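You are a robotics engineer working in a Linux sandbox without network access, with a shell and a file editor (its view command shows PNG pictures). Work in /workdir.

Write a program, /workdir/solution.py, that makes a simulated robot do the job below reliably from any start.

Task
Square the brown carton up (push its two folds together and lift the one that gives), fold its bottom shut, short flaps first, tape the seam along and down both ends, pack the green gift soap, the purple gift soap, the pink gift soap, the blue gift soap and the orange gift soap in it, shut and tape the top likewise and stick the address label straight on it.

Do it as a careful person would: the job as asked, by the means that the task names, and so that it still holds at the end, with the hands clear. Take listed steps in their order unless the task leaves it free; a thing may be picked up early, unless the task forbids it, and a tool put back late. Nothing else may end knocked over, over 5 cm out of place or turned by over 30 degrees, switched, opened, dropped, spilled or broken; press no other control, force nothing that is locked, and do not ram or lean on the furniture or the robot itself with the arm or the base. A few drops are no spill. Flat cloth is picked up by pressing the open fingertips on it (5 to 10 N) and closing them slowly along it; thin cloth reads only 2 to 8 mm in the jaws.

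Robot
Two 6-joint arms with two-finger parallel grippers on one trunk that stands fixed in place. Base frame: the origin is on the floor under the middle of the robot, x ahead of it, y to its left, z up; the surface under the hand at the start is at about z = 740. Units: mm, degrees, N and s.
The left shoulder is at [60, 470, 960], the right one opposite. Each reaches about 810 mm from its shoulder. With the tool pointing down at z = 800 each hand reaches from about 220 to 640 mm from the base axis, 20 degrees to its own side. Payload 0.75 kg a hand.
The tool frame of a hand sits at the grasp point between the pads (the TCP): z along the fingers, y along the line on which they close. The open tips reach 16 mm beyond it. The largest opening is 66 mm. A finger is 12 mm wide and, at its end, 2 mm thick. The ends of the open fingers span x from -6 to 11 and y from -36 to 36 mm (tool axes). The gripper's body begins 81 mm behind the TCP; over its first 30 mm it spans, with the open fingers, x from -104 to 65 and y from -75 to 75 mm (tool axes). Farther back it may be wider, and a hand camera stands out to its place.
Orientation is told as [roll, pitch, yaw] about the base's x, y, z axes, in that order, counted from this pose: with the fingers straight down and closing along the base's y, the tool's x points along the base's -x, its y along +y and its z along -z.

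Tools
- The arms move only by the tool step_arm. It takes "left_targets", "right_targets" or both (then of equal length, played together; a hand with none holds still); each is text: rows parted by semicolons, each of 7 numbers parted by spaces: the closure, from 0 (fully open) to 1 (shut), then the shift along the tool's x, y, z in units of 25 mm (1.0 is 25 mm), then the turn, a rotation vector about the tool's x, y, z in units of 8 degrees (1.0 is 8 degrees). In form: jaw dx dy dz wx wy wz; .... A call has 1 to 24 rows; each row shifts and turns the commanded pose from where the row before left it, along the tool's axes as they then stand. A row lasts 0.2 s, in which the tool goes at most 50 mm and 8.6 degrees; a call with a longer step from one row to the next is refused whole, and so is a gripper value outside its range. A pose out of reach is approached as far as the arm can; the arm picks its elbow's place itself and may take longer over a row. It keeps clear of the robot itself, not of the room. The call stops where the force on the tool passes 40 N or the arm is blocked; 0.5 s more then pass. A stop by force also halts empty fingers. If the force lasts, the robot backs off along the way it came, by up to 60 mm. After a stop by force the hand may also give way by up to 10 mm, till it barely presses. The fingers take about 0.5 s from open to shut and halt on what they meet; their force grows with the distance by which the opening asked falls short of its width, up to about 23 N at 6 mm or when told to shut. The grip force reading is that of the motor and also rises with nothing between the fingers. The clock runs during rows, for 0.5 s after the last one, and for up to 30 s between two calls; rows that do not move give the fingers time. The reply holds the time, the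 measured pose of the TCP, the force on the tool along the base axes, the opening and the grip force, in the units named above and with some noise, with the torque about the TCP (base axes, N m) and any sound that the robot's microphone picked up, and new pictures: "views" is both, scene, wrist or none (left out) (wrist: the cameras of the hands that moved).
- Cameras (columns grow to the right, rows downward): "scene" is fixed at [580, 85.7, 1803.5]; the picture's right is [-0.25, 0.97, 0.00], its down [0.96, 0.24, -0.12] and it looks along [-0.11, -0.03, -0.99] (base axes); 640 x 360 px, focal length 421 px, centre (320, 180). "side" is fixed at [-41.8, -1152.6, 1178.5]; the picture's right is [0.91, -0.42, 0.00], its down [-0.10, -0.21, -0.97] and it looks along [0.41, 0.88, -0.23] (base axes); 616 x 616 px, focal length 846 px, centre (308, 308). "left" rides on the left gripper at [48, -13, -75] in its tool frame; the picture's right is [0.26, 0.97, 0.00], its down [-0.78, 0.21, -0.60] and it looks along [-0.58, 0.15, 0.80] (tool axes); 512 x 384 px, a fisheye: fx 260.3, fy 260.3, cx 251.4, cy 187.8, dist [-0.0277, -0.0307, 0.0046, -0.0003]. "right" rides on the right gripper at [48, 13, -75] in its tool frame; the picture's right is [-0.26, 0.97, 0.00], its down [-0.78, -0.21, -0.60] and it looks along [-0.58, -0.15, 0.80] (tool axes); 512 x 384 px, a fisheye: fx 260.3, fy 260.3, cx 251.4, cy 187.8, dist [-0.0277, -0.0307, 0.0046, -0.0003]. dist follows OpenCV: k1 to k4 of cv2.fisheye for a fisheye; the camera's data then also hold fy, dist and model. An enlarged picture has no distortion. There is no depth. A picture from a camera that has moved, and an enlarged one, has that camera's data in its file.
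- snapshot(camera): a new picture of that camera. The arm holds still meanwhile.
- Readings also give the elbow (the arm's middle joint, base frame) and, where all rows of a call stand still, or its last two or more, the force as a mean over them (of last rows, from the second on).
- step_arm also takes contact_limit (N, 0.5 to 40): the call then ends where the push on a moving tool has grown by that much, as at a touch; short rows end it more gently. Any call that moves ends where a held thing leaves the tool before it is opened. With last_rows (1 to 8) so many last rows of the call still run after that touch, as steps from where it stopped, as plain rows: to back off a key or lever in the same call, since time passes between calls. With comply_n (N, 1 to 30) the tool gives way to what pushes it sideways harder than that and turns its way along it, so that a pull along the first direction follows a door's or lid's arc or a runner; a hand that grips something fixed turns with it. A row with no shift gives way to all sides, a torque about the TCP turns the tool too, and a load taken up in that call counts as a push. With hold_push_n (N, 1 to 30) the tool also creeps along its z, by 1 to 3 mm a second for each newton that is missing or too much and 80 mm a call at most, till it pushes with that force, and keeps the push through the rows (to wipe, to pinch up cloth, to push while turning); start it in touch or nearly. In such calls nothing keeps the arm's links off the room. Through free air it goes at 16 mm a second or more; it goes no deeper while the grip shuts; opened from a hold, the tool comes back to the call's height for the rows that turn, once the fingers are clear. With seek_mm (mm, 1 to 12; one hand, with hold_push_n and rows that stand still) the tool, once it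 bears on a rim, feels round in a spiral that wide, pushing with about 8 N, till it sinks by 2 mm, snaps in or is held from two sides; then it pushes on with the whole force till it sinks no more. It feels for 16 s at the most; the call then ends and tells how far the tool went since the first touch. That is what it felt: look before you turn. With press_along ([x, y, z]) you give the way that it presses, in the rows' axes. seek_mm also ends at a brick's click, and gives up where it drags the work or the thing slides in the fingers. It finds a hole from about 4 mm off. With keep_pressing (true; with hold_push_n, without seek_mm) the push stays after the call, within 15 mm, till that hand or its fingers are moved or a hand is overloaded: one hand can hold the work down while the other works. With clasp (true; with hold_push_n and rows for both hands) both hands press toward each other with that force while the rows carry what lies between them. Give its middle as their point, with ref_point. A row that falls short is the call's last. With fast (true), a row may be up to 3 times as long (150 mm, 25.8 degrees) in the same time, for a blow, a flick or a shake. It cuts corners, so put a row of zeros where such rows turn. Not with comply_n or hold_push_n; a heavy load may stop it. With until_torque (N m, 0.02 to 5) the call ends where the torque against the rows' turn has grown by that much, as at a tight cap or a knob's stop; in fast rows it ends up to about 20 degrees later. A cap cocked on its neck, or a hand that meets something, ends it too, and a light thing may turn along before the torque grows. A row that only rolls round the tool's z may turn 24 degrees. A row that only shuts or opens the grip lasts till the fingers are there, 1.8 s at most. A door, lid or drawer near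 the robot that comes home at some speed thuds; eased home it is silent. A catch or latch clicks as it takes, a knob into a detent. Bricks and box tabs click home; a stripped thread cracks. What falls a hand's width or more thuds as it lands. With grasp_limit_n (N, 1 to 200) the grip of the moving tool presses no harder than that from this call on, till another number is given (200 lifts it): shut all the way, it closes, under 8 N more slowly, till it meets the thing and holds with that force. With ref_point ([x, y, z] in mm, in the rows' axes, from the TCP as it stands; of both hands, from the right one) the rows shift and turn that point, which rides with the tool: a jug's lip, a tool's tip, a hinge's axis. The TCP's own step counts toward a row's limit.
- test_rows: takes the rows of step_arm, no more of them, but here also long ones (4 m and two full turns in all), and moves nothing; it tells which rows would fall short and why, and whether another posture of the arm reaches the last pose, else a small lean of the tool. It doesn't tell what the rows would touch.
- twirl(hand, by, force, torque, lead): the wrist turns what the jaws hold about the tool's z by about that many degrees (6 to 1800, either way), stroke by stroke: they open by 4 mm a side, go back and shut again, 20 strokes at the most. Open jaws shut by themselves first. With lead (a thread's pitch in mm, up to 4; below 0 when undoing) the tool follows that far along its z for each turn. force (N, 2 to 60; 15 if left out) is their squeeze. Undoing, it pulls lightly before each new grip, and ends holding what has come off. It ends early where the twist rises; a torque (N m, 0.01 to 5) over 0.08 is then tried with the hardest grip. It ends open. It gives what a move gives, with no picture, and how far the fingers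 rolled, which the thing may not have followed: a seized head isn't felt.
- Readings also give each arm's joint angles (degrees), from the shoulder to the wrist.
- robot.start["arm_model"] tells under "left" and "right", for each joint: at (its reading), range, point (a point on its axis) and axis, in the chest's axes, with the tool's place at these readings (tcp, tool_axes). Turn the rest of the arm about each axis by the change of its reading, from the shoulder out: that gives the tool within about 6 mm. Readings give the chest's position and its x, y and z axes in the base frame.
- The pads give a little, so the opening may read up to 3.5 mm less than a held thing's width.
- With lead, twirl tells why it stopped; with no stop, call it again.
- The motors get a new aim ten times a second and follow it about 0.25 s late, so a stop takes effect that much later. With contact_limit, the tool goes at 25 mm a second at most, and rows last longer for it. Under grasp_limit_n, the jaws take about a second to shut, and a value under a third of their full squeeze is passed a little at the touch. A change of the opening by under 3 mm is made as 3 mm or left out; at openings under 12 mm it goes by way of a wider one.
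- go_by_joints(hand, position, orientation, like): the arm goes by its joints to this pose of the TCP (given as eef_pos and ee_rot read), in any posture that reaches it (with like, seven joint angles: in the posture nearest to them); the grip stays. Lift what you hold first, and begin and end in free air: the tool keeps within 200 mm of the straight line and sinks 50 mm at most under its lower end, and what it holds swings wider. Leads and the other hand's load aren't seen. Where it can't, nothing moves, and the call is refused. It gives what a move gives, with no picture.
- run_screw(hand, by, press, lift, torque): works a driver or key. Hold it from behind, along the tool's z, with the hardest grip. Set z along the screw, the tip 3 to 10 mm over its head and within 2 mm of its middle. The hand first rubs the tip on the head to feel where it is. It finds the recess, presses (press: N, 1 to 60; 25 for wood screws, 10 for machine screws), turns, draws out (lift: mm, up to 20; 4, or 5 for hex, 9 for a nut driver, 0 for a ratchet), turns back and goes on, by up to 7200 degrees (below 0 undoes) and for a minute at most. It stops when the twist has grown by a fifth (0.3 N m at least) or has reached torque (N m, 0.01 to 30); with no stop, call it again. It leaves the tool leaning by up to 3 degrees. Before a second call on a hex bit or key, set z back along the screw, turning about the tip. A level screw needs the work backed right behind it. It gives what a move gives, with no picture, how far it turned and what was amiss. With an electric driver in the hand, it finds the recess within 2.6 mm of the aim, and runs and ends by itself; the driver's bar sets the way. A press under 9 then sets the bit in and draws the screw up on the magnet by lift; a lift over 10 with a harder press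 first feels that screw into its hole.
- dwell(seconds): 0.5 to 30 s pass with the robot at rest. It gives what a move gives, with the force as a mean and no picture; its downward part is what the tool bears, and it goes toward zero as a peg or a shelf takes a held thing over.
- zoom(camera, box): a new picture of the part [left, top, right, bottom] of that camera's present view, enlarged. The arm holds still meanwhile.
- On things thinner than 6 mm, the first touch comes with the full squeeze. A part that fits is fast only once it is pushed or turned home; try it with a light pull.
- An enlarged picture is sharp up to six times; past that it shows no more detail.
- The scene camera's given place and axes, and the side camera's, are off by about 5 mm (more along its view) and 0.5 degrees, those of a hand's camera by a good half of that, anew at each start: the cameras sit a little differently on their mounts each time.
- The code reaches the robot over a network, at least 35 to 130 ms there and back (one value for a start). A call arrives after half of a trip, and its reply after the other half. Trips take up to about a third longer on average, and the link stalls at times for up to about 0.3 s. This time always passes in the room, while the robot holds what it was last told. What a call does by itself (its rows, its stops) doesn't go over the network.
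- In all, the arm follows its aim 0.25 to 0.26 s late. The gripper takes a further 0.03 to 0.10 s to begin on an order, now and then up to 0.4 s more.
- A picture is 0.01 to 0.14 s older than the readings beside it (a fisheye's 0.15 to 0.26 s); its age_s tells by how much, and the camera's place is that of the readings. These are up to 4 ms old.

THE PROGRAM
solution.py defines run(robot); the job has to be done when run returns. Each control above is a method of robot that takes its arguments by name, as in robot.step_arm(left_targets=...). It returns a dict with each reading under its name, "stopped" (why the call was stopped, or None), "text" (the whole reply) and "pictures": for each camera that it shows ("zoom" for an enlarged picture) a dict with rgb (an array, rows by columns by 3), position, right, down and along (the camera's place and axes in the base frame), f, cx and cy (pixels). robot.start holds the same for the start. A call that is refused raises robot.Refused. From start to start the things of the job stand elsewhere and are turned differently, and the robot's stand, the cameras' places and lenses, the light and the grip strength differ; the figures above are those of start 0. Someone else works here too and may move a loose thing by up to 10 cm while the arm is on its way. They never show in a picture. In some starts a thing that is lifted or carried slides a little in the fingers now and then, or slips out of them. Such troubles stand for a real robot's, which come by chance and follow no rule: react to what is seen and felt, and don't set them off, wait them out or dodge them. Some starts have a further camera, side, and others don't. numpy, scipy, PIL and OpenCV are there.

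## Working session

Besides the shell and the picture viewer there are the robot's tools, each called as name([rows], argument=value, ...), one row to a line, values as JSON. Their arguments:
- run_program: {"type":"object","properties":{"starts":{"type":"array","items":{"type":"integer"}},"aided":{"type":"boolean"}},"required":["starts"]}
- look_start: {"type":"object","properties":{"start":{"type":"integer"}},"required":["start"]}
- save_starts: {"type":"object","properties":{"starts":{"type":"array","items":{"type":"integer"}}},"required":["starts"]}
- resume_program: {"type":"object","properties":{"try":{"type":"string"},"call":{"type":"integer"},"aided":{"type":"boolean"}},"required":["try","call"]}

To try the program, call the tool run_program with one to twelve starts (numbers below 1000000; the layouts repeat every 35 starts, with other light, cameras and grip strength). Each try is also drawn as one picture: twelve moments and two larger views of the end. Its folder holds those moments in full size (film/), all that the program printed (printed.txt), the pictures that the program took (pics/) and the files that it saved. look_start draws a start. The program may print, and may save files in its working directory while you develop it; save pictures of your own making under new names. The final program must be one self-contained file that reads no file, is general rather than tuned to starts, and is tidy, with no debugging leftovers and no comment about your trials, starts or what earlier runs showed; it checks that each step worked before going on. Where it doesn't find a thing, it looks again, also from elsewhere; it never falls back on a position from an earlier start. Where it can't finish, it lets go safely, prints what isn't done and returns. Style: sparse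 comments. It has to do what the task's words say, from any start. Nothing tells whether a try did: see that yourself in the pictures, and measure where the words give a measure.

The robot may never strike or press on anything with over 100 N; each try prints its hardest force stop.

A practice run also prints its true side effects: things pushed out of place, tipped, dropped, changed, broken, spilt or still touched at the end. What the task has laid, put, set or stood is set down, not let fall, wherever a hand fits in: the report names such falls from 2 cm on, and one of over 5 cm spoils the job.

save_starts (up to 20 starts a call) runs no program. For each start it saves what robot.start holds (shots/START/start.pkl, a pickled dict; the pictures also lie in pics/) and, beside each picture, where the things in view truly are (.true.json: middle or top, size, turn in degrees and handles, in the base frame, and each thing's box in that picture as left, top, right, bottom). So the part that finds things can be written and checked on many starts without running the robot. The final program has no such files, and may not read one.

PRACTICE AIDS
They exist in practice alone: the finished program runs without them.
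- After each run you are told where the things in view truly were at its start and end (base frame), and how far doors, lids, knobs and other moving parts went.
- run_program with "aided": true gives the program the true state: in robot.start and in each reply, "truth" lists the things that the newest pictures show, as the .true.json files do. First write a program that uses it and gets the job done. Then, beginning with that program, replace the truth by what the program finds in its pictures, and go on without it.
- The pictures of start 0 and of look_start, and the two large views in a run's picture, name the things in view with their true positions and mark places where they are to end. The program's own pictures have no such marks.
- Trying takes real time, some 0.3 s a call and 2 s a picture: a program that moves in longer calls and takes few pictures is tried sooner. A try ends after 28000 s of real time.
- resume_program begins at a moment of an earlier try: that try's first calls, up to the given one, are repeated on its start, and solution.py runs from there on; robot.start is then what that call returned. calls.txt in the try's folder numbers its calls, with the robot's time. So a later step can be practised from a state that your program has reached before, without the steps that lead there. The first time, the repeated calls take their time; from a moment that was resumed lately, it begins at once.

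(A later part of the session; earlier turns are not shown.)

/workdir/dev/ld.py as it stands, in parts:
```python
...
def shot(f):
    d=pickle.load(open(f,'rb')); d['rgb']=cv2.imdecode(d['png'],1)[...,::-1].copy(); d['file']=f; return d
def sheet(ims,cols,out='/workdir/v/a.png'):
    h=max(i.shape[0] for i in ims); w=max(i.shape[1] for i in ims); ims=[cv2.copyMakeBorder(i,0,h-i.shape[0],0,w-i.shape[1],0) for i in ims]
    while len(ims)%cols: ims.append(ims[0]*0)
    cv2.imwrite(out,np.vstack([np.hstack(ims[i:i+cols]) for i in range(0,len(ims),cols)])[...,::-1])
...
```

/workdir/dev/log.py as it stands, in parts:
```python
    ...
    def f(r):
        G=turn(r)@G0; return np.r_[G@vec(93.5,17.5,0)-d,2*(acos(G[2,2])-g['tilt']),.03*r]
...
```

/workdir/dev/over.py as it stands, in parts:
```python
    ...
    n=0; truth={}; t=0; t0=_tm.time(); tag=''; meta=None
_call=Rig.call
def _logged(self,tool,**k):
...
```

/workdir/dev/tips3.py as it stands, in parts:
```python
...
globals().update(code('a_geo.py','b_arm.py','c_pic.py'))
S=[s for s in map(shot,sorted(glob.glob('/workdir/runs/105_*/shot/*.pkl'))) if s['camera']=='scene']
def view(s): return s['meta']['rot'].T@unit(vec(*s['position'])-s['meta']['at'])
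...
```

run_program(starts=[20,13,5,30,33], aided=true)

```text
start 20: the program ran to its end; ended at 922 s after 504 calls; force stops 0; side effects: parcel left top is still touched; picture: runs/107_start20/film.png
truly, at the start (base frame, mm): brown carton middle [478.0, 74.0, 742.0], turned -85.0 degrees; green gift soap middle [615.0, 306.0, 764.0], turned 100.0 degrees; brown carton inside top [438.0, 70.0, 818.0], turned -85.0 degrees; purple gift soap middle [602.0, 415.0, 764.0], turned 93.0 degrees; pink gift soap middle [531.0, 296.0, 764.0], turned 95.0 degrees; blue gift soap middle [517.0, 405.0, 764.0], turned 102.0 degrees; orange gift soap middle [440.0, 340.0, 764.0], turned 99.0 degrees; address label middle [372.0, -438.0, 824.0], turned -89.0 degrees; brown carton back bottom flap middle [408.0, -83.0, 751.0], turned to 0.0 degrees (shut 90.0, open 0.0); brown carton right bottom flap middle [415.0, -118.0, 744.0], turned to -0.0 degrees (shut 90.0, open 0.0); brown carton front bottom flap middle [394.0, 66.0, 742.0], turned to 0.0 degrees (shut 90.0, open 0.0); brown carton back wall middle [491.0, -76.0, 751.0], turned to 178.0 degrees (shut 90.0, open 0.0); brown carton left bottom flap middle [395.0, 101.0, 748.0], turned to 0.0 degrees (shut 90.0, open 0.0); brown carton right wall middle [495.0, -111.0, 744.0], turned to 2.0 degrees (shut 90.0, open 0.0); soap board middle [524.0, 351.0, 744.0], turned 97.0 degrees; brown carton left wall middle [474.0, 109.0, 748.0], turned to 2.0 degrees (shut 90.0, open 0.0)
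truly, at the end (base frame, mm): brown carton middle [337.0, -169.0, 787.0], turned 147.0 degrees; green gift soap middle [420.0, -158.0, 762.0], turned 55.0 degrees; brown carton inside top [379.0, -105.0, 748.0], turned 147.0 degrees; purple gift soap middle [313.0, -82.0, 762.0], turned 55.0 degrees; pink gift soap middle [367.0, -119.0, 759.0], turned 55.0 degrees; blue gift soap middle [411.0, -152.0, 792.0], turned 55.0 degrees; orange gift soap middle [323.0, -93.0, 792.0], turned 57.0 degrees; address label middle [372.0, -438.0, 824.0], turned -89.0 degrees; brown carton left top flap middle [439.0, -146.0, 819.0], turned to 105.8 degrees (shut 90.0, open 0.0); brown carton right top flap middle [316.0, -62.0, 832.0], turned to 86.1 degrees (shut 90.0, open 0.0); brown carton left wall middle [471.0, -165.0, 788.0], turned to 88.1 degrees (shut 90.0, open 0.0); brown carton left bottom flap middle [438.0, -145.0, 746.0], turned to 89.6 degrees (shut 90.0, open 0.0); brown carton front top flap middle [327.0, -185.0, 866.0], turned to -28.8 degrees (shut 90.0, open 0.0); brown carton right wall middle [284.0, -42.0, 788.0], turned to 88.1 degrees (shut 90.0, open 0.0); brown carton back top flap middle [412.0, -47.0, 870.0], turned to 16.1 degrees (shut 90.0, open 0.0); brown carton front bottom flap middle [358.0, -137.0, 742.0], turned to 89.8 degrees (shut 90.0, open 0.0)
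truly, parts that move: brown carton back bottom flap turns from 90 (shut) to 0 (open) degrees: 0 at the start, -2.5 to 90.3 on the way, 89.9 at the end; brown carton right bottom flap turns from 90 (shut) to 0 (open) degrees: -0 at the start, -0 to 146.7 on the way, 89.8 at the end; brown carton front bottom flap turns from 90 (shut) to 0 (open) degrees: 0 at the start, -1.7 to 90.3 on the way, 89.8 at the end; brown carton back wall turns from 90 (shut) to 0 (open) degrees: 178 at the start, 45.5 to 178 on the way, 91.9 at the end; brown carton left bottom flap turns from 90 (shut) to 0 (open) degrees: 0 at the start, 0 to 148.8 on the way, 89.6 at the end; brown carton right wall turns from 90 (shut) to 0 (open) degrees: 2 at the start, 2 to 134.5 on the way, 88.1 at the end; brown carton left wall turns from 90 (shut) to 0 (open) degrees: 2 at the start, 2 to 134.5 on the way, 88.1 at the end; brown carton back top flap turns from 90 (shut) to 0 (open) degrees: 0 at the start, -59 to 51.7 on the way, 16.1 at the end
2 -1.6]
#260 end put_gun
#262 look on its [382 -87  49  87  90  90  90  90] moved [0 2 0] true-est [ 2.9 -2.5 -1. ] -2 w88 b[90 90 89 90] t[? ? 1 ?]
#262 == 6 turn the carton over t497 real669
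#282 look on its [384  37  89  90  -3   4  -2  -2] moved [-1  2 -1] true-est [ 2.7 -0.9  2. ] -1 w88 b[90 90 89 90] t[? ? -2 1]
#302 look standi [382  33  89  92  -1   0   0   0] moved [-3 -2 -1] true-est [2.7 2.3 0. ] 2 w88 b[90 90 89 90] t[-0 1 -1 1]
#302 == 7 move it to the soaps t585 real768
#302 == 8 spread its flaps t585 real768
#328 look standi [382  32  88  92  -2  -1   2 -30] moved [ 0 -1 -1] true-est [2.9 1.3 0. ] 3 w88 b[90 ? 89 90] t[-0 1 -29 -4]
#328 == 9 pack the green soap t641 real837
#341 gap 49.7 lag [-1.9  0.  -0.5]
#353 look standi [382  32  88  92  -2  -1   2 -30] moved [0 0 0] true-est [2.2 1.4 0. ] 3 w? b[? 90 89 90] t[? 1 -29 -3]
#353 == 10 pack the purple soap t683 real884
#365 gap 49.7 lag [-3.   1.2 -0.4]
#376 look standi [382  32  88  92  -2  -1   2 -31] moved [0 0 0] true-est [2.2 1.4 0. ] 2 w88 b[90 ? 89 ?] t[-0 1 -29 -3]
#376 == 11 pack the pink soap t722 real927
#387 gap 49.7 lag [-3.9  0.3 -1.8]
#399 look standi [382  32  88  92  -2  -1   2 -31] moved [0 0 0] true-est [2.2 1.5 0. ] 2 w88 b[? ? 89 ?] t[-0 1 -29 -3]
#399 == 12 pack the blue soap t761 real967
#408 gap 49.7 lag [ 0.2 -1.1 -0.4]
#420 look standi [382  32  88  92  -2   0   2 -30] moved [0 0 0] true-est [1.9 1.2 0. ] 3 w? b[? 90 89 90] t[? 1 -29 -3]
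#420 == 13 pack the orange soap t796 real1006
#433 gap 49.7 lag [ 0.8 -0.2  0.5]
#444 look standi [382  32  88  92  -2  -1   2 -31] moved [-1  0  0] true-est [2.5 1.  0. ] 2 w88 b[90 ? 89 ?] t[-0 1 -29 -3]
#444 == 14 move it back t834 real1046
#452 gap 2.7 lag [ 0.3 -0.3  1. ]
#456 followed 3 l lag [3. 2. 1.] push [-2.  1.  2.]
#461 look standi [381 -97  51  92  -1  -1  -4 -32] moved [-4 -3  0] true-est [ 2.7 -0.   0. ] 2 w88 b[90 ? ? 90] t[0 1 -29 -3]
#461 == 15 fold the top t867 real1092
#485 followed 15 l lag [-1. -1. -3.] push [-1.  2. -7.] r lag [-1. -0. -1.] push [ 2. -1. -2.]
#495 followed 9 l lag [-3. -1. -1.] push [-5. -8. -5.]
#502 STOP stopped in row 2 (left hand): the arm was blocked (hand on something outside); the commanded pose is now the measured one
#502 FAILED Trouble('stopped in row 2 (left hand): the arm was blocked (hand on something outside); the commanded pose is now the measured one') ['fold_top:1371', 'fold_first_long:1405', 'follow:1577', 'follow:484', 'move:459']
#504 w88 b[? 90 90 90] t[86 106 -29 16]

start 13: the program ran to its end; ended at 481 s after 256 calls; force stops 1, the hardest at 46 N; side effects: parcel front bottom is still touched; picture: runs/107_start13/film.png
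truly, at the start (base frame, mm): green gift soap middle [378.0, 288.0, 764.0], turned -82.0 degrees; brown carton inside top [368.0, -6.0, 818.0], turned -96.0 degrees; purple gift soap middle [389.0, 178.0, 764.0], turned -89.0 degrees; pink gift soap middle [463.0, 296.0, 764.0], turned -87.0 degrees; blue gift soap middle [473.0, 186.0, 764.0], turned -80.0 degrees; orange gift soap middle [553.0, 249.0, 764.0], turned -83.0 degrees; address label middle [368.0, -500.0, 824.0], turned -89.0 degrees; brown carton back bottom flap middle [308.0, -150.0, 751.0], turned to 0.0 degrees (shut 90.0, open 0.0); brown carton right bottom flap middle [308.0, -186.0, 744.0], turned to -0.0 degrees (shut 90.0, open 0.0); brown carton front bottom flap middle [324.0, -1.0, 742.0], turned to 0.0 degrees (shut 90.0, open 0.0); brown carton back wall middle [391.0, -160.0, 751.0], turned to 178.0 degrees (shut 90.0, open 0.0); brown carton left bottom flap middle [332.0, 33.0, 748.0], turned to 0.0 degrees (shut 90.0, open 0.0); brown carton left wall middle [411.0, 24.0, 748.0], turned to 2.0 degrees (shut 90.0, open 0.0); brown carton back top flap middle [474.0, -169.0, 751.0], turned to 0.0 degrees (shut 90.0, open 0.0); soap board middle [468.0, 241.0, 744.0], turned -85.0 degrees; brown carton front top flap middle [491.0, -20.0, 742.0], turned to 0.0 degrees (shut 90.0, open 0.0)
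truly, at the end (base frame, mm): brown carton middle [242.0, -87.0, 861.0], turned -60.0 degrees; green gift soap middle [378.0, 288.0, 764.0], turned -82.0 degrees; brown carton inside top [308.0, -49.0, 901.0], turned -60.0 degrees; purple gift soap middle [389.0, 178.0, 764.0], turned -89.0 degrees; pink gift soap middle [463.0, 296.0, 764.0], turned -87.0 degrees; blue gift soap middle [473.0, 186.0, 764.0], turned -80.0 degrees; orange gift soap middle [553.0, 249.0, 764.0], turned -83.0 degrees; address label middle [368.0, -500.0, 824.0], turned -89.0 degrees; brown carton right bottom flap middle [348.0, -115.0, 902.0], turned to 91.8 degrees (shut 90.0, open 0.0); brown carton front bottom flap middle [275.0, -68.0, 911.0], turned to 83.6 degrees (shut 90.0, open 0.0); brown carton back bottom flap middle [351.0, -31.0, 930.0], turned to 53.2 degrees (shut 90.0, open 0.0); brown carton right wall middle [366.0, -149.0, 861.0], turned to 87.4 degrees (shut 90.0, open 0.0); brown carton left bottom flap middle [272.0, 11.0, 903.0], turned to 89.7 degrees (shut 90.0, open 0.0); brown carton back wall middle [378.0, -16.0, 861.0], turned to 92.6 degrees (shut 90.0, open 0.0); brown carton left wall middle [254.0, 45.0, 861.0], turned to 87.4 degrees (shut 90.0, open 0.0); brown carton right top flap middle [366.0, -149.0, 781.0], turned to 0.0 degrees (shut 90.0, open 0.0)
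truly, parts that move: brown carton back bottom flap turns from 90 (shut) to 0 (open) degrees: 0 at the start, -1.6 to 90.4 on the way, 53.2 at the end; brown carton right bottom flap turns from 90 (shut) to 0 (open) degrees: -0 at the start, -0.1 to 153.6 on the way, 91.8 at the end; brown carton front bottom flap turns from 90 (shut) to 0 (open) degrees: 0 at the start, -5 to 90.4 on the way, 83.6 at the end; brown carton back wall turns from 90 (shut) to 0 (open) degrees: 178 at the start, 45 to 178 on the way, 92.6 at the end; brown carton left bottom flap turns from 90 (shut) to 0 (open) degrees: 0 at the start, 0 to 148.2 on the way, 89.7 at the end; brown carton left wall turns from 90 (shut) to 0 (open) degrees: 2 at the start, 2 to 135 on the way, 87.4 at the end; brown carton back top flap turns from 90 (shut) to 0 (open) degrees: 0 at the start, 0 to 4.1 on the way, 1.4 at the end; brown carton front top flap turns from 90 (shut) to 0 (open) degrees: 0 at the start, -4.4 to 5.1 on the way, -4.4 at the end
  1.3 -6.2]
#116 look on its [ 385 -105   50   86    0    0    4   -1] moved [0 0 0] true-est [-1.7  2.  -1. ] -2 w88 b[1 1 0 0] t[? ? ? 0]
#116 == 3 fold the bottom's short flaps t230 real275
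#145 followed 22 l lag [-4. -1. -2.] push [ -2.   1. -11.] r lag [-2.  2. -0.] push [ 2. -2. -1.]
#150 look on its [ 384 -106   49   87   93   93    0    8] moved [-1  0 -2] true-est [-1.3  2.  -1. ] -2 w87 b[98 98 -1 -1] t[-0 ? ? ?]
#150 == 4 fold the bottom's long flaps t287 real355
#176 followed 20 l lag [ 1.  3. -5.] push [ 0. -0. -9.] r lag [-2. -1. -4.] push [  0.  -1. -10.]
#180 look on its [ 387 -102   47   87   80   80   54   52] moved [ 3  4 -2] true-est [-2.7  1.5 -1. ] -2 w88 b[92 89 53 53] t[? ? 2 ?]
#180 == 5 tape the bottom t337 real424
#192 followed 6 l lag [ 0.  1. -4.] push [  2.  -3. -12.]
#193 end hold_shut lz918
#194 look on its [394   4  40  87  90  90  90  90] moved [  7 106  -7] true-est [  -8.9 -104.    -1. ] 5 w? b[92 91 89 90] t[? 0 1 ?]
#200 gap 22.7 lag [ 1.3 -0.   1.3]
#203 gap 21.6 lag [1.5 1.5 3.6]
#204 end take_gun lz918 rz880
#207 gun goal [-138.    0.  -40.] read [-157.   16.   -4.] true [-70.  90.  23.] tilt -64 cock 16 yaw -16
#212 gun goal [-102.   -0.   28.] read [-81.  -4.  23.] true [ 2. 74. 29.] tilt -33 cock 10 yaw -6
#215 gun goal [35. -0. 16.] read [ 41. -14.  -7.] true [133.  59.  -3.] tilt -2 cock 8 yaw 2
#223 gun goal [95. -0. 14.] read [113. -17.  -8.] true [203.  58. -11.] tilt 22 cock 14 yaw 8
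#226 gun goal [125.   0. -57.] read [105.   6. -59.] true [195.  78. -68.] tilt 49 cock 24 yaw 20
#228 gun goal [125.  -0. -57.] read [102.  11. -52.] true [192.  85. -58.] tilt 39 cock 21 yaw 14
#230 gun goal [150.  -0. -57.] read [152.  -1. -63.] true [244.  70. -69.] tilt 34 cock 23 yaw 16
#232 gun goal [150.  -0.  73.] read [154.  -0.  67.] true [246.  72.  61.] tilt 31 cock 30 yaw 22
#239 gap 22.1 lag [ 0. -1.  0.]
#242 end put_gun
#244 look on its [398   5  43  87  90  90  90  90] moved [4 1 4] true-est [-43.4 -85.2  -1. ] 0 w90 b[92 89 ? 53] t[? ? 1 ?]
#244 == 6 turn the carton over t458 real635
#254 STOP stopped in row 5 (right hand): the force on the tool passed its limit at 46 N (the readings are from after the stop); the commande
#254 FAILED Trouble('stopped in row 5 (right hand): the force on the tool passed its limit at 46 N (the readings are from after the stop); the commanded pose is now the measured one') ['turn_over:1217', 'clasp:1241', 'approach:380', 'go:390', 'move:1562']
#256 w87 b[92 90 84 53] t[0 ? -4 1]

start 5: the program ran to its end; ended at 624 s after 317 calls; force stops 1, the hardest at 69 N; side effects: none; picture: runs/107_start5/film.png
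truly, at the start (base frame, mm): brown carton middle [496.0, 58.0, 742.0], turned -104.0 degrees; green gift soap middle [394.0, 383.0, 764.0], turned -72.0 degrees; brown carton inside top [457.0, 68.0, 818.0], turned -104.0 degrees; purple gift soap middle [423.0, 276.0, 764.0], turned -79.0 degrees; pink gift soap middle [476.0, 405.0, 764.0], turned -77.0 degrees; blue gift soap middle [505.0, 299.0, 764.0], turned -70.0 degrees; orange gift soap middle [572.0, 374.0, 764.0], turned -73.0 degrees; address label middle [421.0, -417.0, 824.0], turned -90.0 degrees; brown carton back bottom flap middle [377.0, -66.0, 751.0], turned to 0.0 degrees (shut 90.0, open 0.0); brown carton right bottom flap middle [372.0, -101.0, 744.0], turned to -0.0 degrees (shut 90.0, open 0.0); brown carton back wall middle [459.0, -87.0, 751.0], turned to 178.0 degrees (shut 90.0, open 0.0); brown carton front bottom flap middle [414.0, 79.0, 742.0], turned to 0.0 degrees (shut 90.0, open 0.0); soap board middle [490.0, 352.0, 744.0], turned -75.0 degrees; brown carton left bottom flap middle [427.0, 112.0, 748.0], turned to 0.0 degrees (shut 90.0, open 0.0); brown carton left wall middle [504.0, 92.0, 748.0], turned to 2.0 degrees (shut 90.0, open 0.0); brown carton back top flap middle [540.0, -108.0, 751.0], turned to 0.0 degrees (shut 90.0, open 0.0)
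truly, at the end (base frame, mm): brown carton middle [412.0, -51.0, 787.0], turned 180.0 degrees; green gift soap middle [423.0, 369.0, 766.0], turned -72.0 degrees; brown carton inside top [412.0, 26.0, 748.0], turned 180.0 degrees; purple gift soap middle [423.0, 276.0, 764.0], turned -79.0 degrees; pink gift soap middle [476.0, 405.0, 764.0], turned -77.0 degrees; blue gift soap middle [505.0, 299.0, 764.0], turned -70.0 degrees; orange gift soap middle [572.0, 374.0, 764.0], turned -73.0 degrees; address label middle [421.0, -417.0, 824.0], turned -90.0 degrees; soap board middle [490.0, 352.0, 744.0], turned -75.0 degrees; brown carton back wall middle [407.0, 103.0, 787.0], turned to 92.4 degrees (shut 90.0, open 0.0); brown carton back top flap middle [407.0, 105.0, 871.0], turned to -3.7 degrees (shut 90.0, open 0.0); line pulley middle [640.0, 375.0, 587.0], turned -90.0 degrees; brown carton back bottom flap middle [406.0, 64.0, 742.0], turned to 90.2 degrees (shut 90.0, open 0.0); brown carton right bottom flap middle [335.0, 28.0, 746.0], turned to 89.9 degrees (shut 90.0, open 0.0); brown carton right wall middle [297.0, 27.0, 787.0], turned to 87.6 degrees (shut 90.0, open 0.0); brown carton left bottom flap middle [483.0, 24.0, 746.0], turned to 89.9 degrees (shut 90.0, open 0.0)
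truly, parts that move: brown carton back bottom flap turns from 90 (shut) to 0 (open) degrees: 0 at the start, -1.6 to 90.3 on the way, 90.2 at the end; brown carton right bottom flap turns from 90 (shut) to 0 (open) degrees: -0 at the start, -0 to 152 on the way, 89.9 at the end; brown carton back wall turns from 90 (shut) to 0 (open) degrees: 178 at the start, 45 to 178 on the way, 92.4 at the end; brown carton front bottom flap turns from 90 (shut) to 0 (open) degrees: 0 at the start, -5.1 to 90.3 on the way, 90.2 at the end; brown carton left bottom flap turns from 90 (shut) to 0 (open) degrees: 0 at the start, 0 to 150.4 on the way, 89.9 at the end; brown carton left wall turns from 90 (shut) to 0 (open) degrees: 2 at the start, 2 to 135 on the way, 87.6 at the end; brown carton back top flap turns from 90 (shut) to 0 (open) degrees: 0 at the start, -60.4 to 18.4 on the way, -3.7 at the end; brown carton left top flap turns from 90 (shut) to 0 (open) degrees: 0 at the start, 0 to 1.3 on the way, 1.3 at the end
on its [401 -68  49  86  80  80  52  53] moved [ 2  3 -1] true-est [ 6.9 -1.1 -1. ] -2 w88 b[91 90 52 53] t[? ? 2 ?]
#186 == 5 tape the bottom t350 real426
#198 followed 6 l lag [ 2.  1. -3.] push [ 0. -0. -9.]
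#199 end hold_shut lz915
#200 look on its [401 -69  49  86  90  90  90  90] moved [ 0 -1  0] true-est [4.7 0.7 1. ] -2 w? b[91 90 89 90] t[? 0 2 ?]
#206 gap 23.1 lag [0.9 0.1 1.6]
#209 gap 21.7 lag [0.3 1.5 4.1]
#210 end take_gun lz915 rz878
#213 gun goal [-138.    0.  -40.] read [-138.   -3.  -45.] true [-141.   -2.  -42.] tilt -51 cock 11 yaw -9
#215 NOTE heard: rip, rip
#217 gun goal [-102.    0.   28.] read [-86.   6.  34.] true [-88.   4.  32.] tilt -31 cock 11 yaw -5
#218 NOTE heard: rip, rip, rip, rip
#220 gun goal [35.  0. 16.] read [34. -3. 16.] true [37. -8. 16.] tilt -1 cock 10 yaw 4
#227 NOTE heard: rip, rip
#228 gun goal [95. -0. 14.] read [103.  -5.  14.] true [101.  -5.  15.] tilt 27 cock 10 yaw 7
#231 gun goal [125.  -0. -57.] read [124.   2. -57.] true [129.   3. -62.] tilt 53 cock 11 yaw 7
#232 NOTE heard: snap
#233 gun goal [125.  -0. -57.] read [124.   4. -54.] true [130.   3. -58.] tilt 40 cock 11 yaw 7
#235 gun goal [150.  -0. -57.] read [151.   0. -60.] true [157.   2. -63.] tilt 40 cock 11 yaw 6
#237 gun goal [150.  -0.  73.] read [156.   4.  70.] true [159.   4.  68.] tilt 39 cock 13 yaw 8
#244 gap 22.1 lag [ 0.1 -5.3 -5.3]
#247 end put_gun
#249 look on its [400 -65  50  86  90  90  90  90] moved [-1  4  0] true-est [ 7.  -1.5 -1. ] -2 w? b[91 90 90 90] t[-0 ? 1 ?]
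#249 == 6 turn the carton over t471 real636
#267 look on its [401  29  89  89  -2   0   2   1] moved [-1  2 -1] true-est [ 7.3 -1.5  2. ] 1 w88 b[90 90 90 90] t[? ? -2 1]
#285 look standi [401  28  89  93  -3   2   0  -4] moved [-1  0 -1] true-est [ 7.  -1.5 -1. ] 3 w88 b[90 90 90 90] t[-0 1 -1 1]
#285 == 7 move it to the soaps t557 real733
#285 == 8 spread its flaps t557 real733
#308 look standi [402  27  90  93  -3   3  -5 -31] moved [ 1 -1  0] true-est [ 7.3 -0.8 -1. ] 2 w88 b[90 ? 90 ?] t[-0 1 -28 -4]
#308 == 9 pack the green soap t610 real796
#315 STOP stopped in row 4 (left hand): the force on the tool passed its limit at 69 N (the readings are from after the stop); the commanded
#315 FAILED Trouble('stopped in row 4 (left hand): the force on the tool passed its limit at 69 N (the readings are from after the stop); the commanded pose is now the measured one') ['<lambda>:908', 'pack:1317', 'go:390', 'move:1562', 'move:383']
#317 w88 b[90 90 ? 90] t[? ? ? -4]

start 30: the program ran to its end; ended at 880 s after 490 calls; force stops 1, the hardest at 41 N; side effects: parcel front top is still touched; picture: runs/107_start30/film.png
truly, at the start (base frame, mm): brown carton middle [351.0, 55.0, 742.0], turned -100.0 degrees; green gift soap middle [346.0, 420.0, 764.0], turned -103.0 degrees; brown carton inside top [312.0, 62.0, 818.0], turned -100.0 degrees; purple gift soap middle [316.0, 314.0, 764.0], turned -110.0 degrees; pink gift soap middle [428.0, 397.0, 764.0], turned -108.0 degrees; blue gift soap middle [397.0, 291.0, 764.0], turned -101.0 degrees; orange gift soap middle [494.0, 321.0, 764.0], turned -104.0 degrees; address label middle [329.0, -418.0, 824.0], turned -88.0 degrees; brown carton back wall middle [325.0, -92.0, 751.0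], turned to 178.0 degrees (shut 90.0, open 0.0); brown carton back top flap middle [408.0, -107.0, 751.0], turned to 0.0 degrees (shut 90.0, open 0.0); brown carton left wall middle [357.0, 90.0, 748.0], turned to 2.0 degrees (shut 90.0, open 0.0); brown carton right wall middle [319.0, -127.0, 744.0], turned to 2.0 degrees (shut 90.0, open 0.0); brown carton front top flap middle [433.0, 41.0, 742.0], turned to 0.0 degrees (shut 90.0, open 0.0); brown carton back bottom flap middle [242.0, -78.0, 751.0], turned to 0.0 degrees (shut 90.0, open 0.0); brown carton left top flap middle [436.0, 76.0, 748.0], turned to 0.0 degrees (shut 90.0, open 0.0); brown carton right top flap middle [398.0, -141.0, 744.0], turned to -0.0 degrees (shut 90.0, open 0.0)
truly, at the end (base frame, mm): brown carton middle [352.0, -168.0, 787.0], turned 162.0 degrees; green gift soap middle [427.0, -136.0, 762.0], turned -109.0 degrees; brown carton inside top [375.0, -95.0, 748.0], turned 162.0 degrees; purple gift soap middle [307.0, -95.0, 762.0], turned -108.0 degrees; pink gift soap middle [366.0, -115.0, 758.0], turned -108.0 degrees; blue gift soap middle [421.0, -131.0, 792.0], turned -110.0 degrees; orange gift soap middle [316.0, -97.0, 792.0], turned -111.0 degrees; address label middle [329.0, -418.0, 824.0], turned -88.0 degrees; brown carton right top flap middle [303.0, -71.0, 830.0], turned to 88.5 degrees (shut 90.0, open 0.0); brown carton back top flap middle [385.0, -47.0, 859.0], turned to 47.0 degrees (shut 90.0, open 0.0); brown carton back wall middle [394.0, -20.0, 787.0], turned to 92.1 degrees (shut 90.0, open 0.0); brown carton front top flap middle [353.0, -166.0, 871.0], turned to 3.5 degrees (shut 90.0, open 0.0); brown carton back bottom flap middle [382.0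, -56.0, 742.0], turned to 90.0 degrees (shut 90.0, open 0.0); brown carton right wall middle [266.0, -60.0, 787.0], turned to 87.9 degrees (shut 90.0, open 0.0); brown carton left top flap middle [443.0, -118.0, 833.0], turned to 84.8 degrees (shut 90.0, open 0.0); brown carton right bottom flap middle [303.0, -71.0, 745.0], turned to 89.7 degrees (shut 90.0, open 0.0)
truly, parts that move: brown carton back wall turns from 90 (shut) to 0 (open) degrees: 178 at the start, 45 to 178 on the way, 92.1 at the end; brown carton back top flap turns from 90 (shut) to 0 (open) degrees: 0 at the start, -60.1 to 90.3 on the way, 47 at the end; brown carton left wall turns from 90 (shut) to 0 (open) degrees: 2 at the start, 2 to 135 on the way, 87.9 at the end; brown carton right wall turns from 90 (shut) to 0 (open) degrees: 2 at the start, 2 to 135 on the way, 87.9 at the end; brown carton front top flap turns from 90 (shut) to 0 (open) degrees: 0 at the start, -55.5 to 4.1 on the way, 3.5 at the end; brown carton back bottom flap turns from 90 (shut) to 0 (open) degrees: 0 at the start, -1.8 to 90.4 on the way, 90 at the end; brown carton left top flap turns from 90 (shut) to 0 (open) degrees: 0 at the start, 0 to 106 on the way, 84.8 at the end; brown carton right top flap turns from 90 (shut) to 0 (open) degrees: -0 at the start, -0.5 to 105.7 on the way, 88.5 at the end
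91 90 90 90] t[-0 ? 1 ?]
#243 == 6 turn the carton over t454 real646
#263 look on its [383  38  90  90  -4   0   1  -2] moved [-2  3  0] true-est [-4.8  1.8  2. ] -0 w88 b[90 90 90 90] t[-0 ? -2 1]
#281 look standi [381  35  89  92  -2  -1   0   2] moved [-4  0 -1] true-est [-3.5  2.5 -1. ] 3 w? b[90 90 90 90] t[-0 1 -1 1]
#281 == 7 move it to the soaps t537 real745
#281 == 8 spread its flaps t537 real745
#304 look standi [379  34  89  92  -4   1  -6 -32] moved [-2  0  0] true-est [-4.5  3.3 -1. ] 2 w88 b[90 ? 90 ?] t[-0 1 -29 -4]
#304 == 9 pack the green soap t590 real814
#314 gap 49.7 lag [0.4 0.  1.2]
#326 look standi [378  34  89  92  -3  -2  -4 -33] moved [-1  0  0] true-est [-3.4  3.1 -1. ] 2 w? b[? 90 90 ?] t[-0 1 -29 -4]
#326 == 10 pack the purple soap t629 real860
#333 gap 49.7 lag [ 1.8 -0.4  1.6]
#343 look standi [380  35  89  92  -4  -1  -6 -32] moved [2 0 0] true-est [-4.5  3.  -1. ] 3 w88 b[90 ? 90 ?] t[-0 1 -29 -4]
#343 == 11 pack the pink soap t661 real898
#350 gap 49.7 lag [0.2 0.8 0.8]
#361 look standi [381  35  89  92  -4   0  -5 -32] moved [1 0 0] true-est [-5.2  2.7 -1. ] 3 w88 b[? ? 90 ?] t[-0 1 -29 -4]
#361 == 12 pack the blue soap t694 real936
#368 gap 49.7 lag [-0.3  0.9  0.5]
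#380 look standi [380  35  89  92  -4  -1  -6 -33] moved [-1  0  0] true-est [-4.6  2.8 -1. ] 3 w? b[? 90 90 ?] t[-0 1 -29 -4]
#380 == 13 pack the orange soap t727 real973
#391 gap 49.7 lag [ 0.1 -0.3  0.2]
#402 look standi [378  35  89  92  -2  -2  -3 -33] moved [-2  0  0] true-est [-2.8  2.8 -1. ] 3 w88 b[90 ? 90 ?] t[-0 1 -29 -4]
#402 == 14 move it back t762 real1012
#409 gap 2.4 lag [-0.1  0.2  0.1]
#413 followed 3 l lag [-3. -1. -0.] push [-2. -2. -1.]
#418 look standi [391 -77  54  92  -2  -2  -3 -33] moved [6 4 2] true-est [-3.1  2.5 -1. ] 2 w88 b[90 ? ? 90] t[0 1 -29 -4]
#418 == 15 fold the top t793 real1053
#446 followed 19 l lag [-2.  1. -5.] push [ -2.   1. -11.] r lag [1. 1. 1.] push [-2. -0. -3.]
#458 followed 11 l lag [-6. -3.  2.] push [ -7. -11. -11.]
#467 followed 9 l lag [ 4.  7. -8.] push [  2.  -3. -17.]
#488 STOP stopped in row 1 (right hand): the force on the tool passed its limit at 41 N (the readings are from after the stop); the commande
#488 FAILED Trouble('stopped in row 1 (right hand): the force on the tool passed its limit at 41 N (the readings are from after the stop); the commanded pose is now the measured one') ['fold_top:1372', 'fold_last_long:1421', 'follow:1577', 'follow:484', 'move:459']
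#490 w88 b[90 ? ? 90] t[88 85 4 47]

start 33: the program ran to its end; ended at 227 s after 120 calls; force stops 0; side effects: none; picture: runs/107_start33/film.png
truly, at the start (base frame, mm): brown carton middle [475.0, 168.0, 742.0], turned -76.0 degrees; green gift soap middle [422.0, 378.0, 764.0], turned -2.0 degrees; brown carton inside top [436.0, 159.0, 818.0], turned -76.0 degrees; purple gift soap middle [532.0, 369.0, 764.0], turned -9.0 degrees; pink gift soap middle [429.0, 463.0, 764.0], turned -7.0 degrees; blue gift soap middle [539.0, 454.0, 764.0], turned 0.0 degrees; orange gift soap middle [491.0, 543.0, 764.0], turned -3.0 degrees; address label middle [416.0, -311.0, 824.0], turned -90.0 degrees; brown carton back bottom flap middle [430.0, 3.0, 751.0], turned to 0.0 degrees (shut 90.0, open 0.0); brown carton right bottom flap middle [442.0, -30.0, 744.0], turned to -0.0 degrees (shut 90.0, open 0.0); brown carton front bottom flap middle [393.0, 148.0, 742.0], turned to 0.0 degrees (shut 90.0, open 0.0); brown carton back wall middle [511.0, 23.0, 751.0], turned to 178.0 degrees (shut 90.0, open 0.0); brown carton left bottom flap middle [389.0, 183.0, 748.0], turned to 0.0 degrees (shut 90.0, open 0.0); brown carton right wall middle [519.0, -11.0, 744.0], turned to 2.0 degrees (shut 90.0, open 0.0); brown carton left wall middle [466.0, 202.0, 748.0], turned to 2.0 degrees (shut 90.0, open 0.0); soap board middle [484.0, 458.0, 744.0], turned -5.0 degrees
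truly, at the end (base frame, mm): brown carton middle [467.0, 172.0, 742.0], turned -93.0 degrees; green gift soap middle [422.0, 378.0, 764.0], turned -2.0 degrees; brown carton inside top [428.0, 175.0, 818.0], turned -93.0 degrees; purple gift soap middle [532.0, 369.0, 764.0], turned -9.0 degrees; pink gift soap middle [429.0, 463.0, 764.0], turned -7.0 degrees; blue gift soap middle [539.0, 454.0, 764.0], turned 0.0 degrees; orange gift soap middle [491.0, 543.0, 764.0], turned -3.0 degrees; address label middle [416.0, -311.0, 824.0], turned -90.0 degrees
truly, parts that move: brown carton back bottom flap turns from 90 (shut) to 0 (open) degrees: 0 at the start, -2.3 to 0.4 on the way, -0.5 at the end; brown carton right bottom flap turns from 90 (shut) to 0 (open) degrees: -0 at the start, -0.1 to 3.8 on the way, 0.2 at the end; brown carton front bottom flap turns from 90 (shut) to 0 (open) degrees: 0 at the start, 0 to 1.3 on the way, 1.3 at the end; brown carton back wall turns from 90 (shut) to 0 (open) degrees: 178 at the start, 45 to 178 on the way, 99 at the end; brown carton left bottom flap turns from 90 (shut) to 0 (open) degrees: 0 at the start, 0 to 0.5 on the way, 0.4 at the end; brown carton right wall turns from 90 (shut) to 0 (open) degrees: 2 at the start, 2 to 135 on the way, 81 at the end; brown carton left wall turns from 90 (shut) to 0 (open) degrees: 2 at the start, 2 to 135 on the way, 81 at the end; brown carton back top flap turns from 90 (shut) to 0 (open) degrees: 0 at the start, 0 to 0 on the way, 0 at the end
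#0 == 0 find the things t0 real0
#45 look lying [472 172  14   2   0   0   0   0] moved [52 -4 14]  w? b[? ? ? ?] t[? ? ? ?]
#47 zero [-1.3 -0.2  0.1  1.7  1.8  1.6] [ 0.8  0.  -0.1 -1.2 -0.9 -0.6] bounds 304 -110 342 Thing(middle=array([648. ,  99.4, 740. ]), angle=np.float64(5.0)) n 10
#47 == 1 square the carton t81 real87
#67 look lying [461 177   0   2   0   0   0   0] moved [ 9 -5  0] true-est [ 1.9 -3.5 -1.1] w2 b[0 0 0 0] t[-0 ? ? ?]
#83 look lying [455 181   0   2   0   0   0   0] moved [ 3 -1  0] true-est [ 1.8 -3.  -1.1] w2 b[0 0 0 0] t[? 0 ? ?]
#91 felt left [357.1 159.5 751.9]
#95 end pin lz744
#96 look lying [461 180  -2   2   0   0   0   0] moved [ 7 -2 -1] true-est [ 2.2 -3.  -1.1] w2 b[0 0 -0 0] t[? ? 0 ?]
#104 felt right [362.3 -84.7 742.3]
#118 look lying [467 190  -3  76   0   0   0   0] moved [ 6 10 -1] true-est [  0.2 -11.3   1.3] w81 b[0 0 1 -0] t[? ? ? 0]
#118 FAILED Trouble('the carton is not square') ['square:986']
#120 w? b[? ? ? ?] t[? ? ? ?]
```

```bash
cd /workdir; sed -i "s/^_call=Rig.call/_LOG=open('log.txt','w',buffering=1); import builtins as _bi\ndef print(*a): _bi.print(*a,file=_LOG)\n_call=Rig.call/" dev/over.py; for s in 20 30 13 5; do echo "--- $s"; grep -E "zero|felt|look lying|look on its .*0 +0 |end |gun goal|NOTE" runs/107_start$s/printed.txt | head -$([ $s = 20 -o $s = 30 ] && echo 34 || echo 9) | cut -c1-170; done
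```

```text
--- 20
#50 look lying [475  73   5   2   0   0   0   0] moved [55  5  5]  w? b[? 0 0 ?] t[? 0 0 ?]
#52 zero [-0.8 -0.3 -0.2  2.3  1.7 -2.1] [ 0.6  0.   0.3 -1.2 -0.  -4.3] bounds 256 -236 253 Thing(middle=array([636. ,  -1.3, 740. ]), angle=np.float64(0.0)) n 10
#68 look lying [460  64   0   2   0   0   0   0] moved [8 0 0] true-est [ 2.8  0.8 -1.1] w2 b[-0 0 0 0] t[? 0 ? ?]
#83 look lying [452  63   1   2   0   0   0   0] moved [ 0 -1  1] true-est [ 2.9  0.7 -1.1] w2 b[-0 0 0 0] t[? 0 ? ?]
#90 felt left [351.8  39.4 752.8]
#96 end pin lz744
#97 look lying [459  62  -1   2   0   0   0   0] moved [ 7 -1 -2] true-est [ 2.5  1.3 -1.1] w2 b[-0 0 -0 0] t[? ? 0 ?]
#106 felt right [ 363.8 -200.   740.1]
#120 look lying [463  46  -2  83   0   0   0   0] moved [  3 -16  -1] true-est [1.7 0.1 0.3] w84 b[0 0 1 0] t[? ? ? 0]
#136 look on its [384 -91  51  83   0  -2  -3   3] moved [-1  3  0] true-est [ 3.2 -1.2 -1. ] -7 w83 b[0 0 1 -1] t[? ? ? 0]
#213 end hold_shut lz915
#223 end take_gun lz915 rz880
#226 gun goal [-138.   -0.  -40.] read [-139.   -1.  -45.] true [-136.    1.  -39.] tilt -51 cock 12 yaw -10
#229 NOTE heard: rip, rip, rip
#231 gun goal [-102.   -0.   28.] read [-87.   3.  36.] true [-87.   4.  37.] tilt -30 cock 12 yaw -7
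#232 NOTE heard: rip, rip, rip, rip
#234 gun goal [35.  0. 16.] read [33. -8. 13.] true [44. -6. 18.] tilt -1 cock 11 yaw 0
#235 NOTE heard: rip
#240 NOTE heard: rip, rip
#241 gun goal [95.  0. 14.] read [101.  -8.  14.] true [106.  -5.  17.] tilt 27 cock 12 yaw 6
#244 gun goal [125.  -0. -57.] read [118.   1. -54.] true [131.   2. -60.] tilt 53 cock 11 yaw 8
#245 NOTE heard: snap
#246 gun goal [125.  -0. -57.] read [118.   3. -52.] true [132.   3. -55.] tilt 41 cock 12 yaw 6
#248 gun goal [150.   0. -57.] read [151.  -2. -57.] true [166.   1. -60.] tilt 39 cock 12 yaw 7
#250 gun goal [150.  -0.  73.] read [153.  -2.  72.] true [167.   1.  68.] tilt 39 cock 12 yaw 7
#260 end put_gun
--- 30
#50 look lying [356  53 -10   2   0   0   0   0] moved [-64 -18 -10]  w? b[? 0 0 ?] t[? 0 0 ?]
#52 zero [ 0.6 -0.2 -0.3  0.3 -1.9  1.9] [-0.3 -0.3 -0.3 -0.9  1.2  1.7] bounds 214 -223 246 Thing(middle=array([594. , -20.4, 740. ]), angle=np.float64(0.0)) n 10
#67 look lying [452  79   0   2   0   0   0   0] moved [0 2 0] true-est [-4.9  3.3 -1.1] w2 b[-0 0 ? ?] t[0 0 0 0]
#75 felt left [353.4  55.5 755.2]
#79 end pin lz747
#80 look lying [461  78  -3   2   0   0   0   0] moved [10 -1 -2] true-est [-4.7  3.2 -1.1] w2 b[-0 0 -0 0] t[? ? 0 ?]
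#88 felt right [ 356.2 -184.3  744.2]
#102 look lying [462  83  -2  90   0   0   0   0] moved [1 6 0] true-est [-6.2  0.9 -0. ] w90 b[2 0 -0 -0] t[-0 ? ? ?]
#119 look on its [386 -83  52  88  -2   1  -1   0] moved [ 1 -2  0] true-est [-3.4  3.2 -1. ] -2 w87 b[2 0 0 -0] t[? ? ? 0]
#194 end hold_shut lz918
#205 end take_gun lz918 rz882
#208 gun goal [-138.   -0.  -40.] read [-137.   -1.  -46.] true [-143.   -4.  -44.] tilt -51 cock 10 yaw -8
#211 NOTE heard: rip, rip, rip
#213 gun goal [-102.   -0.   28.] read [-86.   4.  33.] true [-92.  -1.  34.] tilt -31 cock 10 yaw -4
#214 NOTE heard: snap, rip, rip
#216 gun goal [35.  0. 16.] read [31. -3. 15.] true [35. -7. 18.] tilt -1 cock 10 yaw -0
#221 NOTE heard: rip, rip
#222 gun goal [95.  0. 14.] read [100.  -5.  15.] true [100. -11.  16.] tilt 28 cock 10 yaw 6
#223 NOTE heard: rip
#225 gun goal [125.   0. -57.] read [122.   3. -55.] true [129.  -7. -63.] tilt 53 cock 10 yaw 7
#226 NOTE heard: snap
#227 gun goal [125.  -0. -57.] read [122.   4. -51.] true [131.  -3. -58.] tilt 40 cock 11 yaw 7
#229 gun goal [150.  -0. -57.] read [152.   1. -58.] true [162.  -9. -65.] tilt 39 cock 10 yaw 6
#231 gun goal [150.   0.  73.] read [152.   3.  75.] true [161.  -6.  69.] tilt 38 cock 12 yaw 8
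#241 end put_gun
--- 13
#44 look lying [411 -15  -7   2   0   0   0   0] moved [-9 11 -7]  w? b[? ? ? ?] t[? ? ? ?]
#46 zero [ 1.  -0.3 -0.3 -0.4 -2.   6.4] [ 2.1 -0.  -0.1 -6.6 -0.3 -2.9] bounds 262 -306 133 Thing(middle=array([646. , -89.4, 740. ]), angle=np.float64(0.0)) n 10
#63 look lying [455 -21  -1   2   0   0   0   0] moved [ 3  0 -1]  w? b[0 0 0 0] t[? 0 ? 0]
#71 felt left [355.4 -42.6 755.9]
#76 end pin lz747
#77 look lying [464 -23  -3   2   0   0   0   0] moved [ 8 -1 -2]  w? b[0 0 -0 0] t[? 0 0 0]
#86 felt right [ 360.1 -283.6  742.5]
#99 look lying [465 -13  -2  89   0   0   0   0] moved [ 1 10  2] true-est [-3.7  4.1 -0. ] w? b[2 1 -0 -0] t[? 0 1 0]
#116 look on its [ 385 -105   50   86    0    0    4   -1] moved [0 0 0] true-est [-1.7  2.  -1. ] -2 w88 b[1 1 0 0] t[? ? ? 0]
--- 5
#51 look lying [487  59 -14   2   0   0   0   0] moved [ 67  -9 -14]  w? b[? 0 0 ?] t[? 0 ? ?]
#53 zero [ 1.8 -0.1  0.  -3.5  1.4 -1.8] [ 0.5 -0.1 -0.1 -0.8  2.3  1.9] bounds 300 -216 232 Thing(middle=array([670. , -13.3, 740. ]), angle=np.float64(1.0)) n 10
#70 look lying [453  74  -1   2   0   0   0   0] moved [ 1  1 -1] true-est [ 8.3 -0.1 -1.1] w? b[0 0 0 0] t[? 0 ? 0]
#80 felt left [354.8  50.  753.4]
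#84 end pin lz745
#85 look lying [459  71  -1   2   0   0   0   0] moved [ 5 -2 -1] true-est [ 8.7 -0.8 -1.1] w? b[0 0 -0 0] t[? 0 0 ?]
#94 felt right [ 360.1 -192.4  742. ]
#107 look lying [460  61  -1  94   0   0   0   0] moved [  1 -10   0] true-est [7.  6.8 0.3] w? b[2 0 -0 -1] t[? ? 1 0]
#123 look on its [399 -71  52  87   1  -2  -1   0] moved [-3  4  0] true-est [ 8.3 -2.9 -1. ] -2 w88 b[1 0 0 0] t[? ? ? 0]
```

```bash
cd /workdir/dev; cat > show.py <<'E'
"show.py cols scale run:start:n,n,n ..."
from ld import *
cols,sc=int(sys.argv[1]),float(sys.argv[2]); ims=[]
for a in sys.argv[3:]:
    r,s,ns=a.split(':'); D=glob.glob(f'/workdir/runs/{r}_start{s}')[0]; have=sorted(int(f[-8:-4]) for f in glob.glob(D+'/shot/*.pkl'))
    for n in ns.split(','):
        for k in ([h for h in have if int(n.split('-')[0])<=h<=int(n.split('-')[1])] if '-' in n else [min(have,key=lambda h:abs(h-int(n)))]):
            d=shot(f'{D}/shot/{k:04d}.pkl'); im=d['rgb']; f=sc*640/im.shape[1] if im.shape[1]>im.shape[0] else sc*480/im.shape[0]; im=cv2.resize(im,None,fx=f,fy=f,interpolation=cv2.INTER_AREA); cv2.putText(im,f'{s}#{k}',(4,16),0,.55,(255,255,0),2); ims.append(im)
sheet(ims,cols)
E
python3 show.py 3 .7 107:5:309-317 107:13:194,244 107:33:118
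```

```text
(no output)
```

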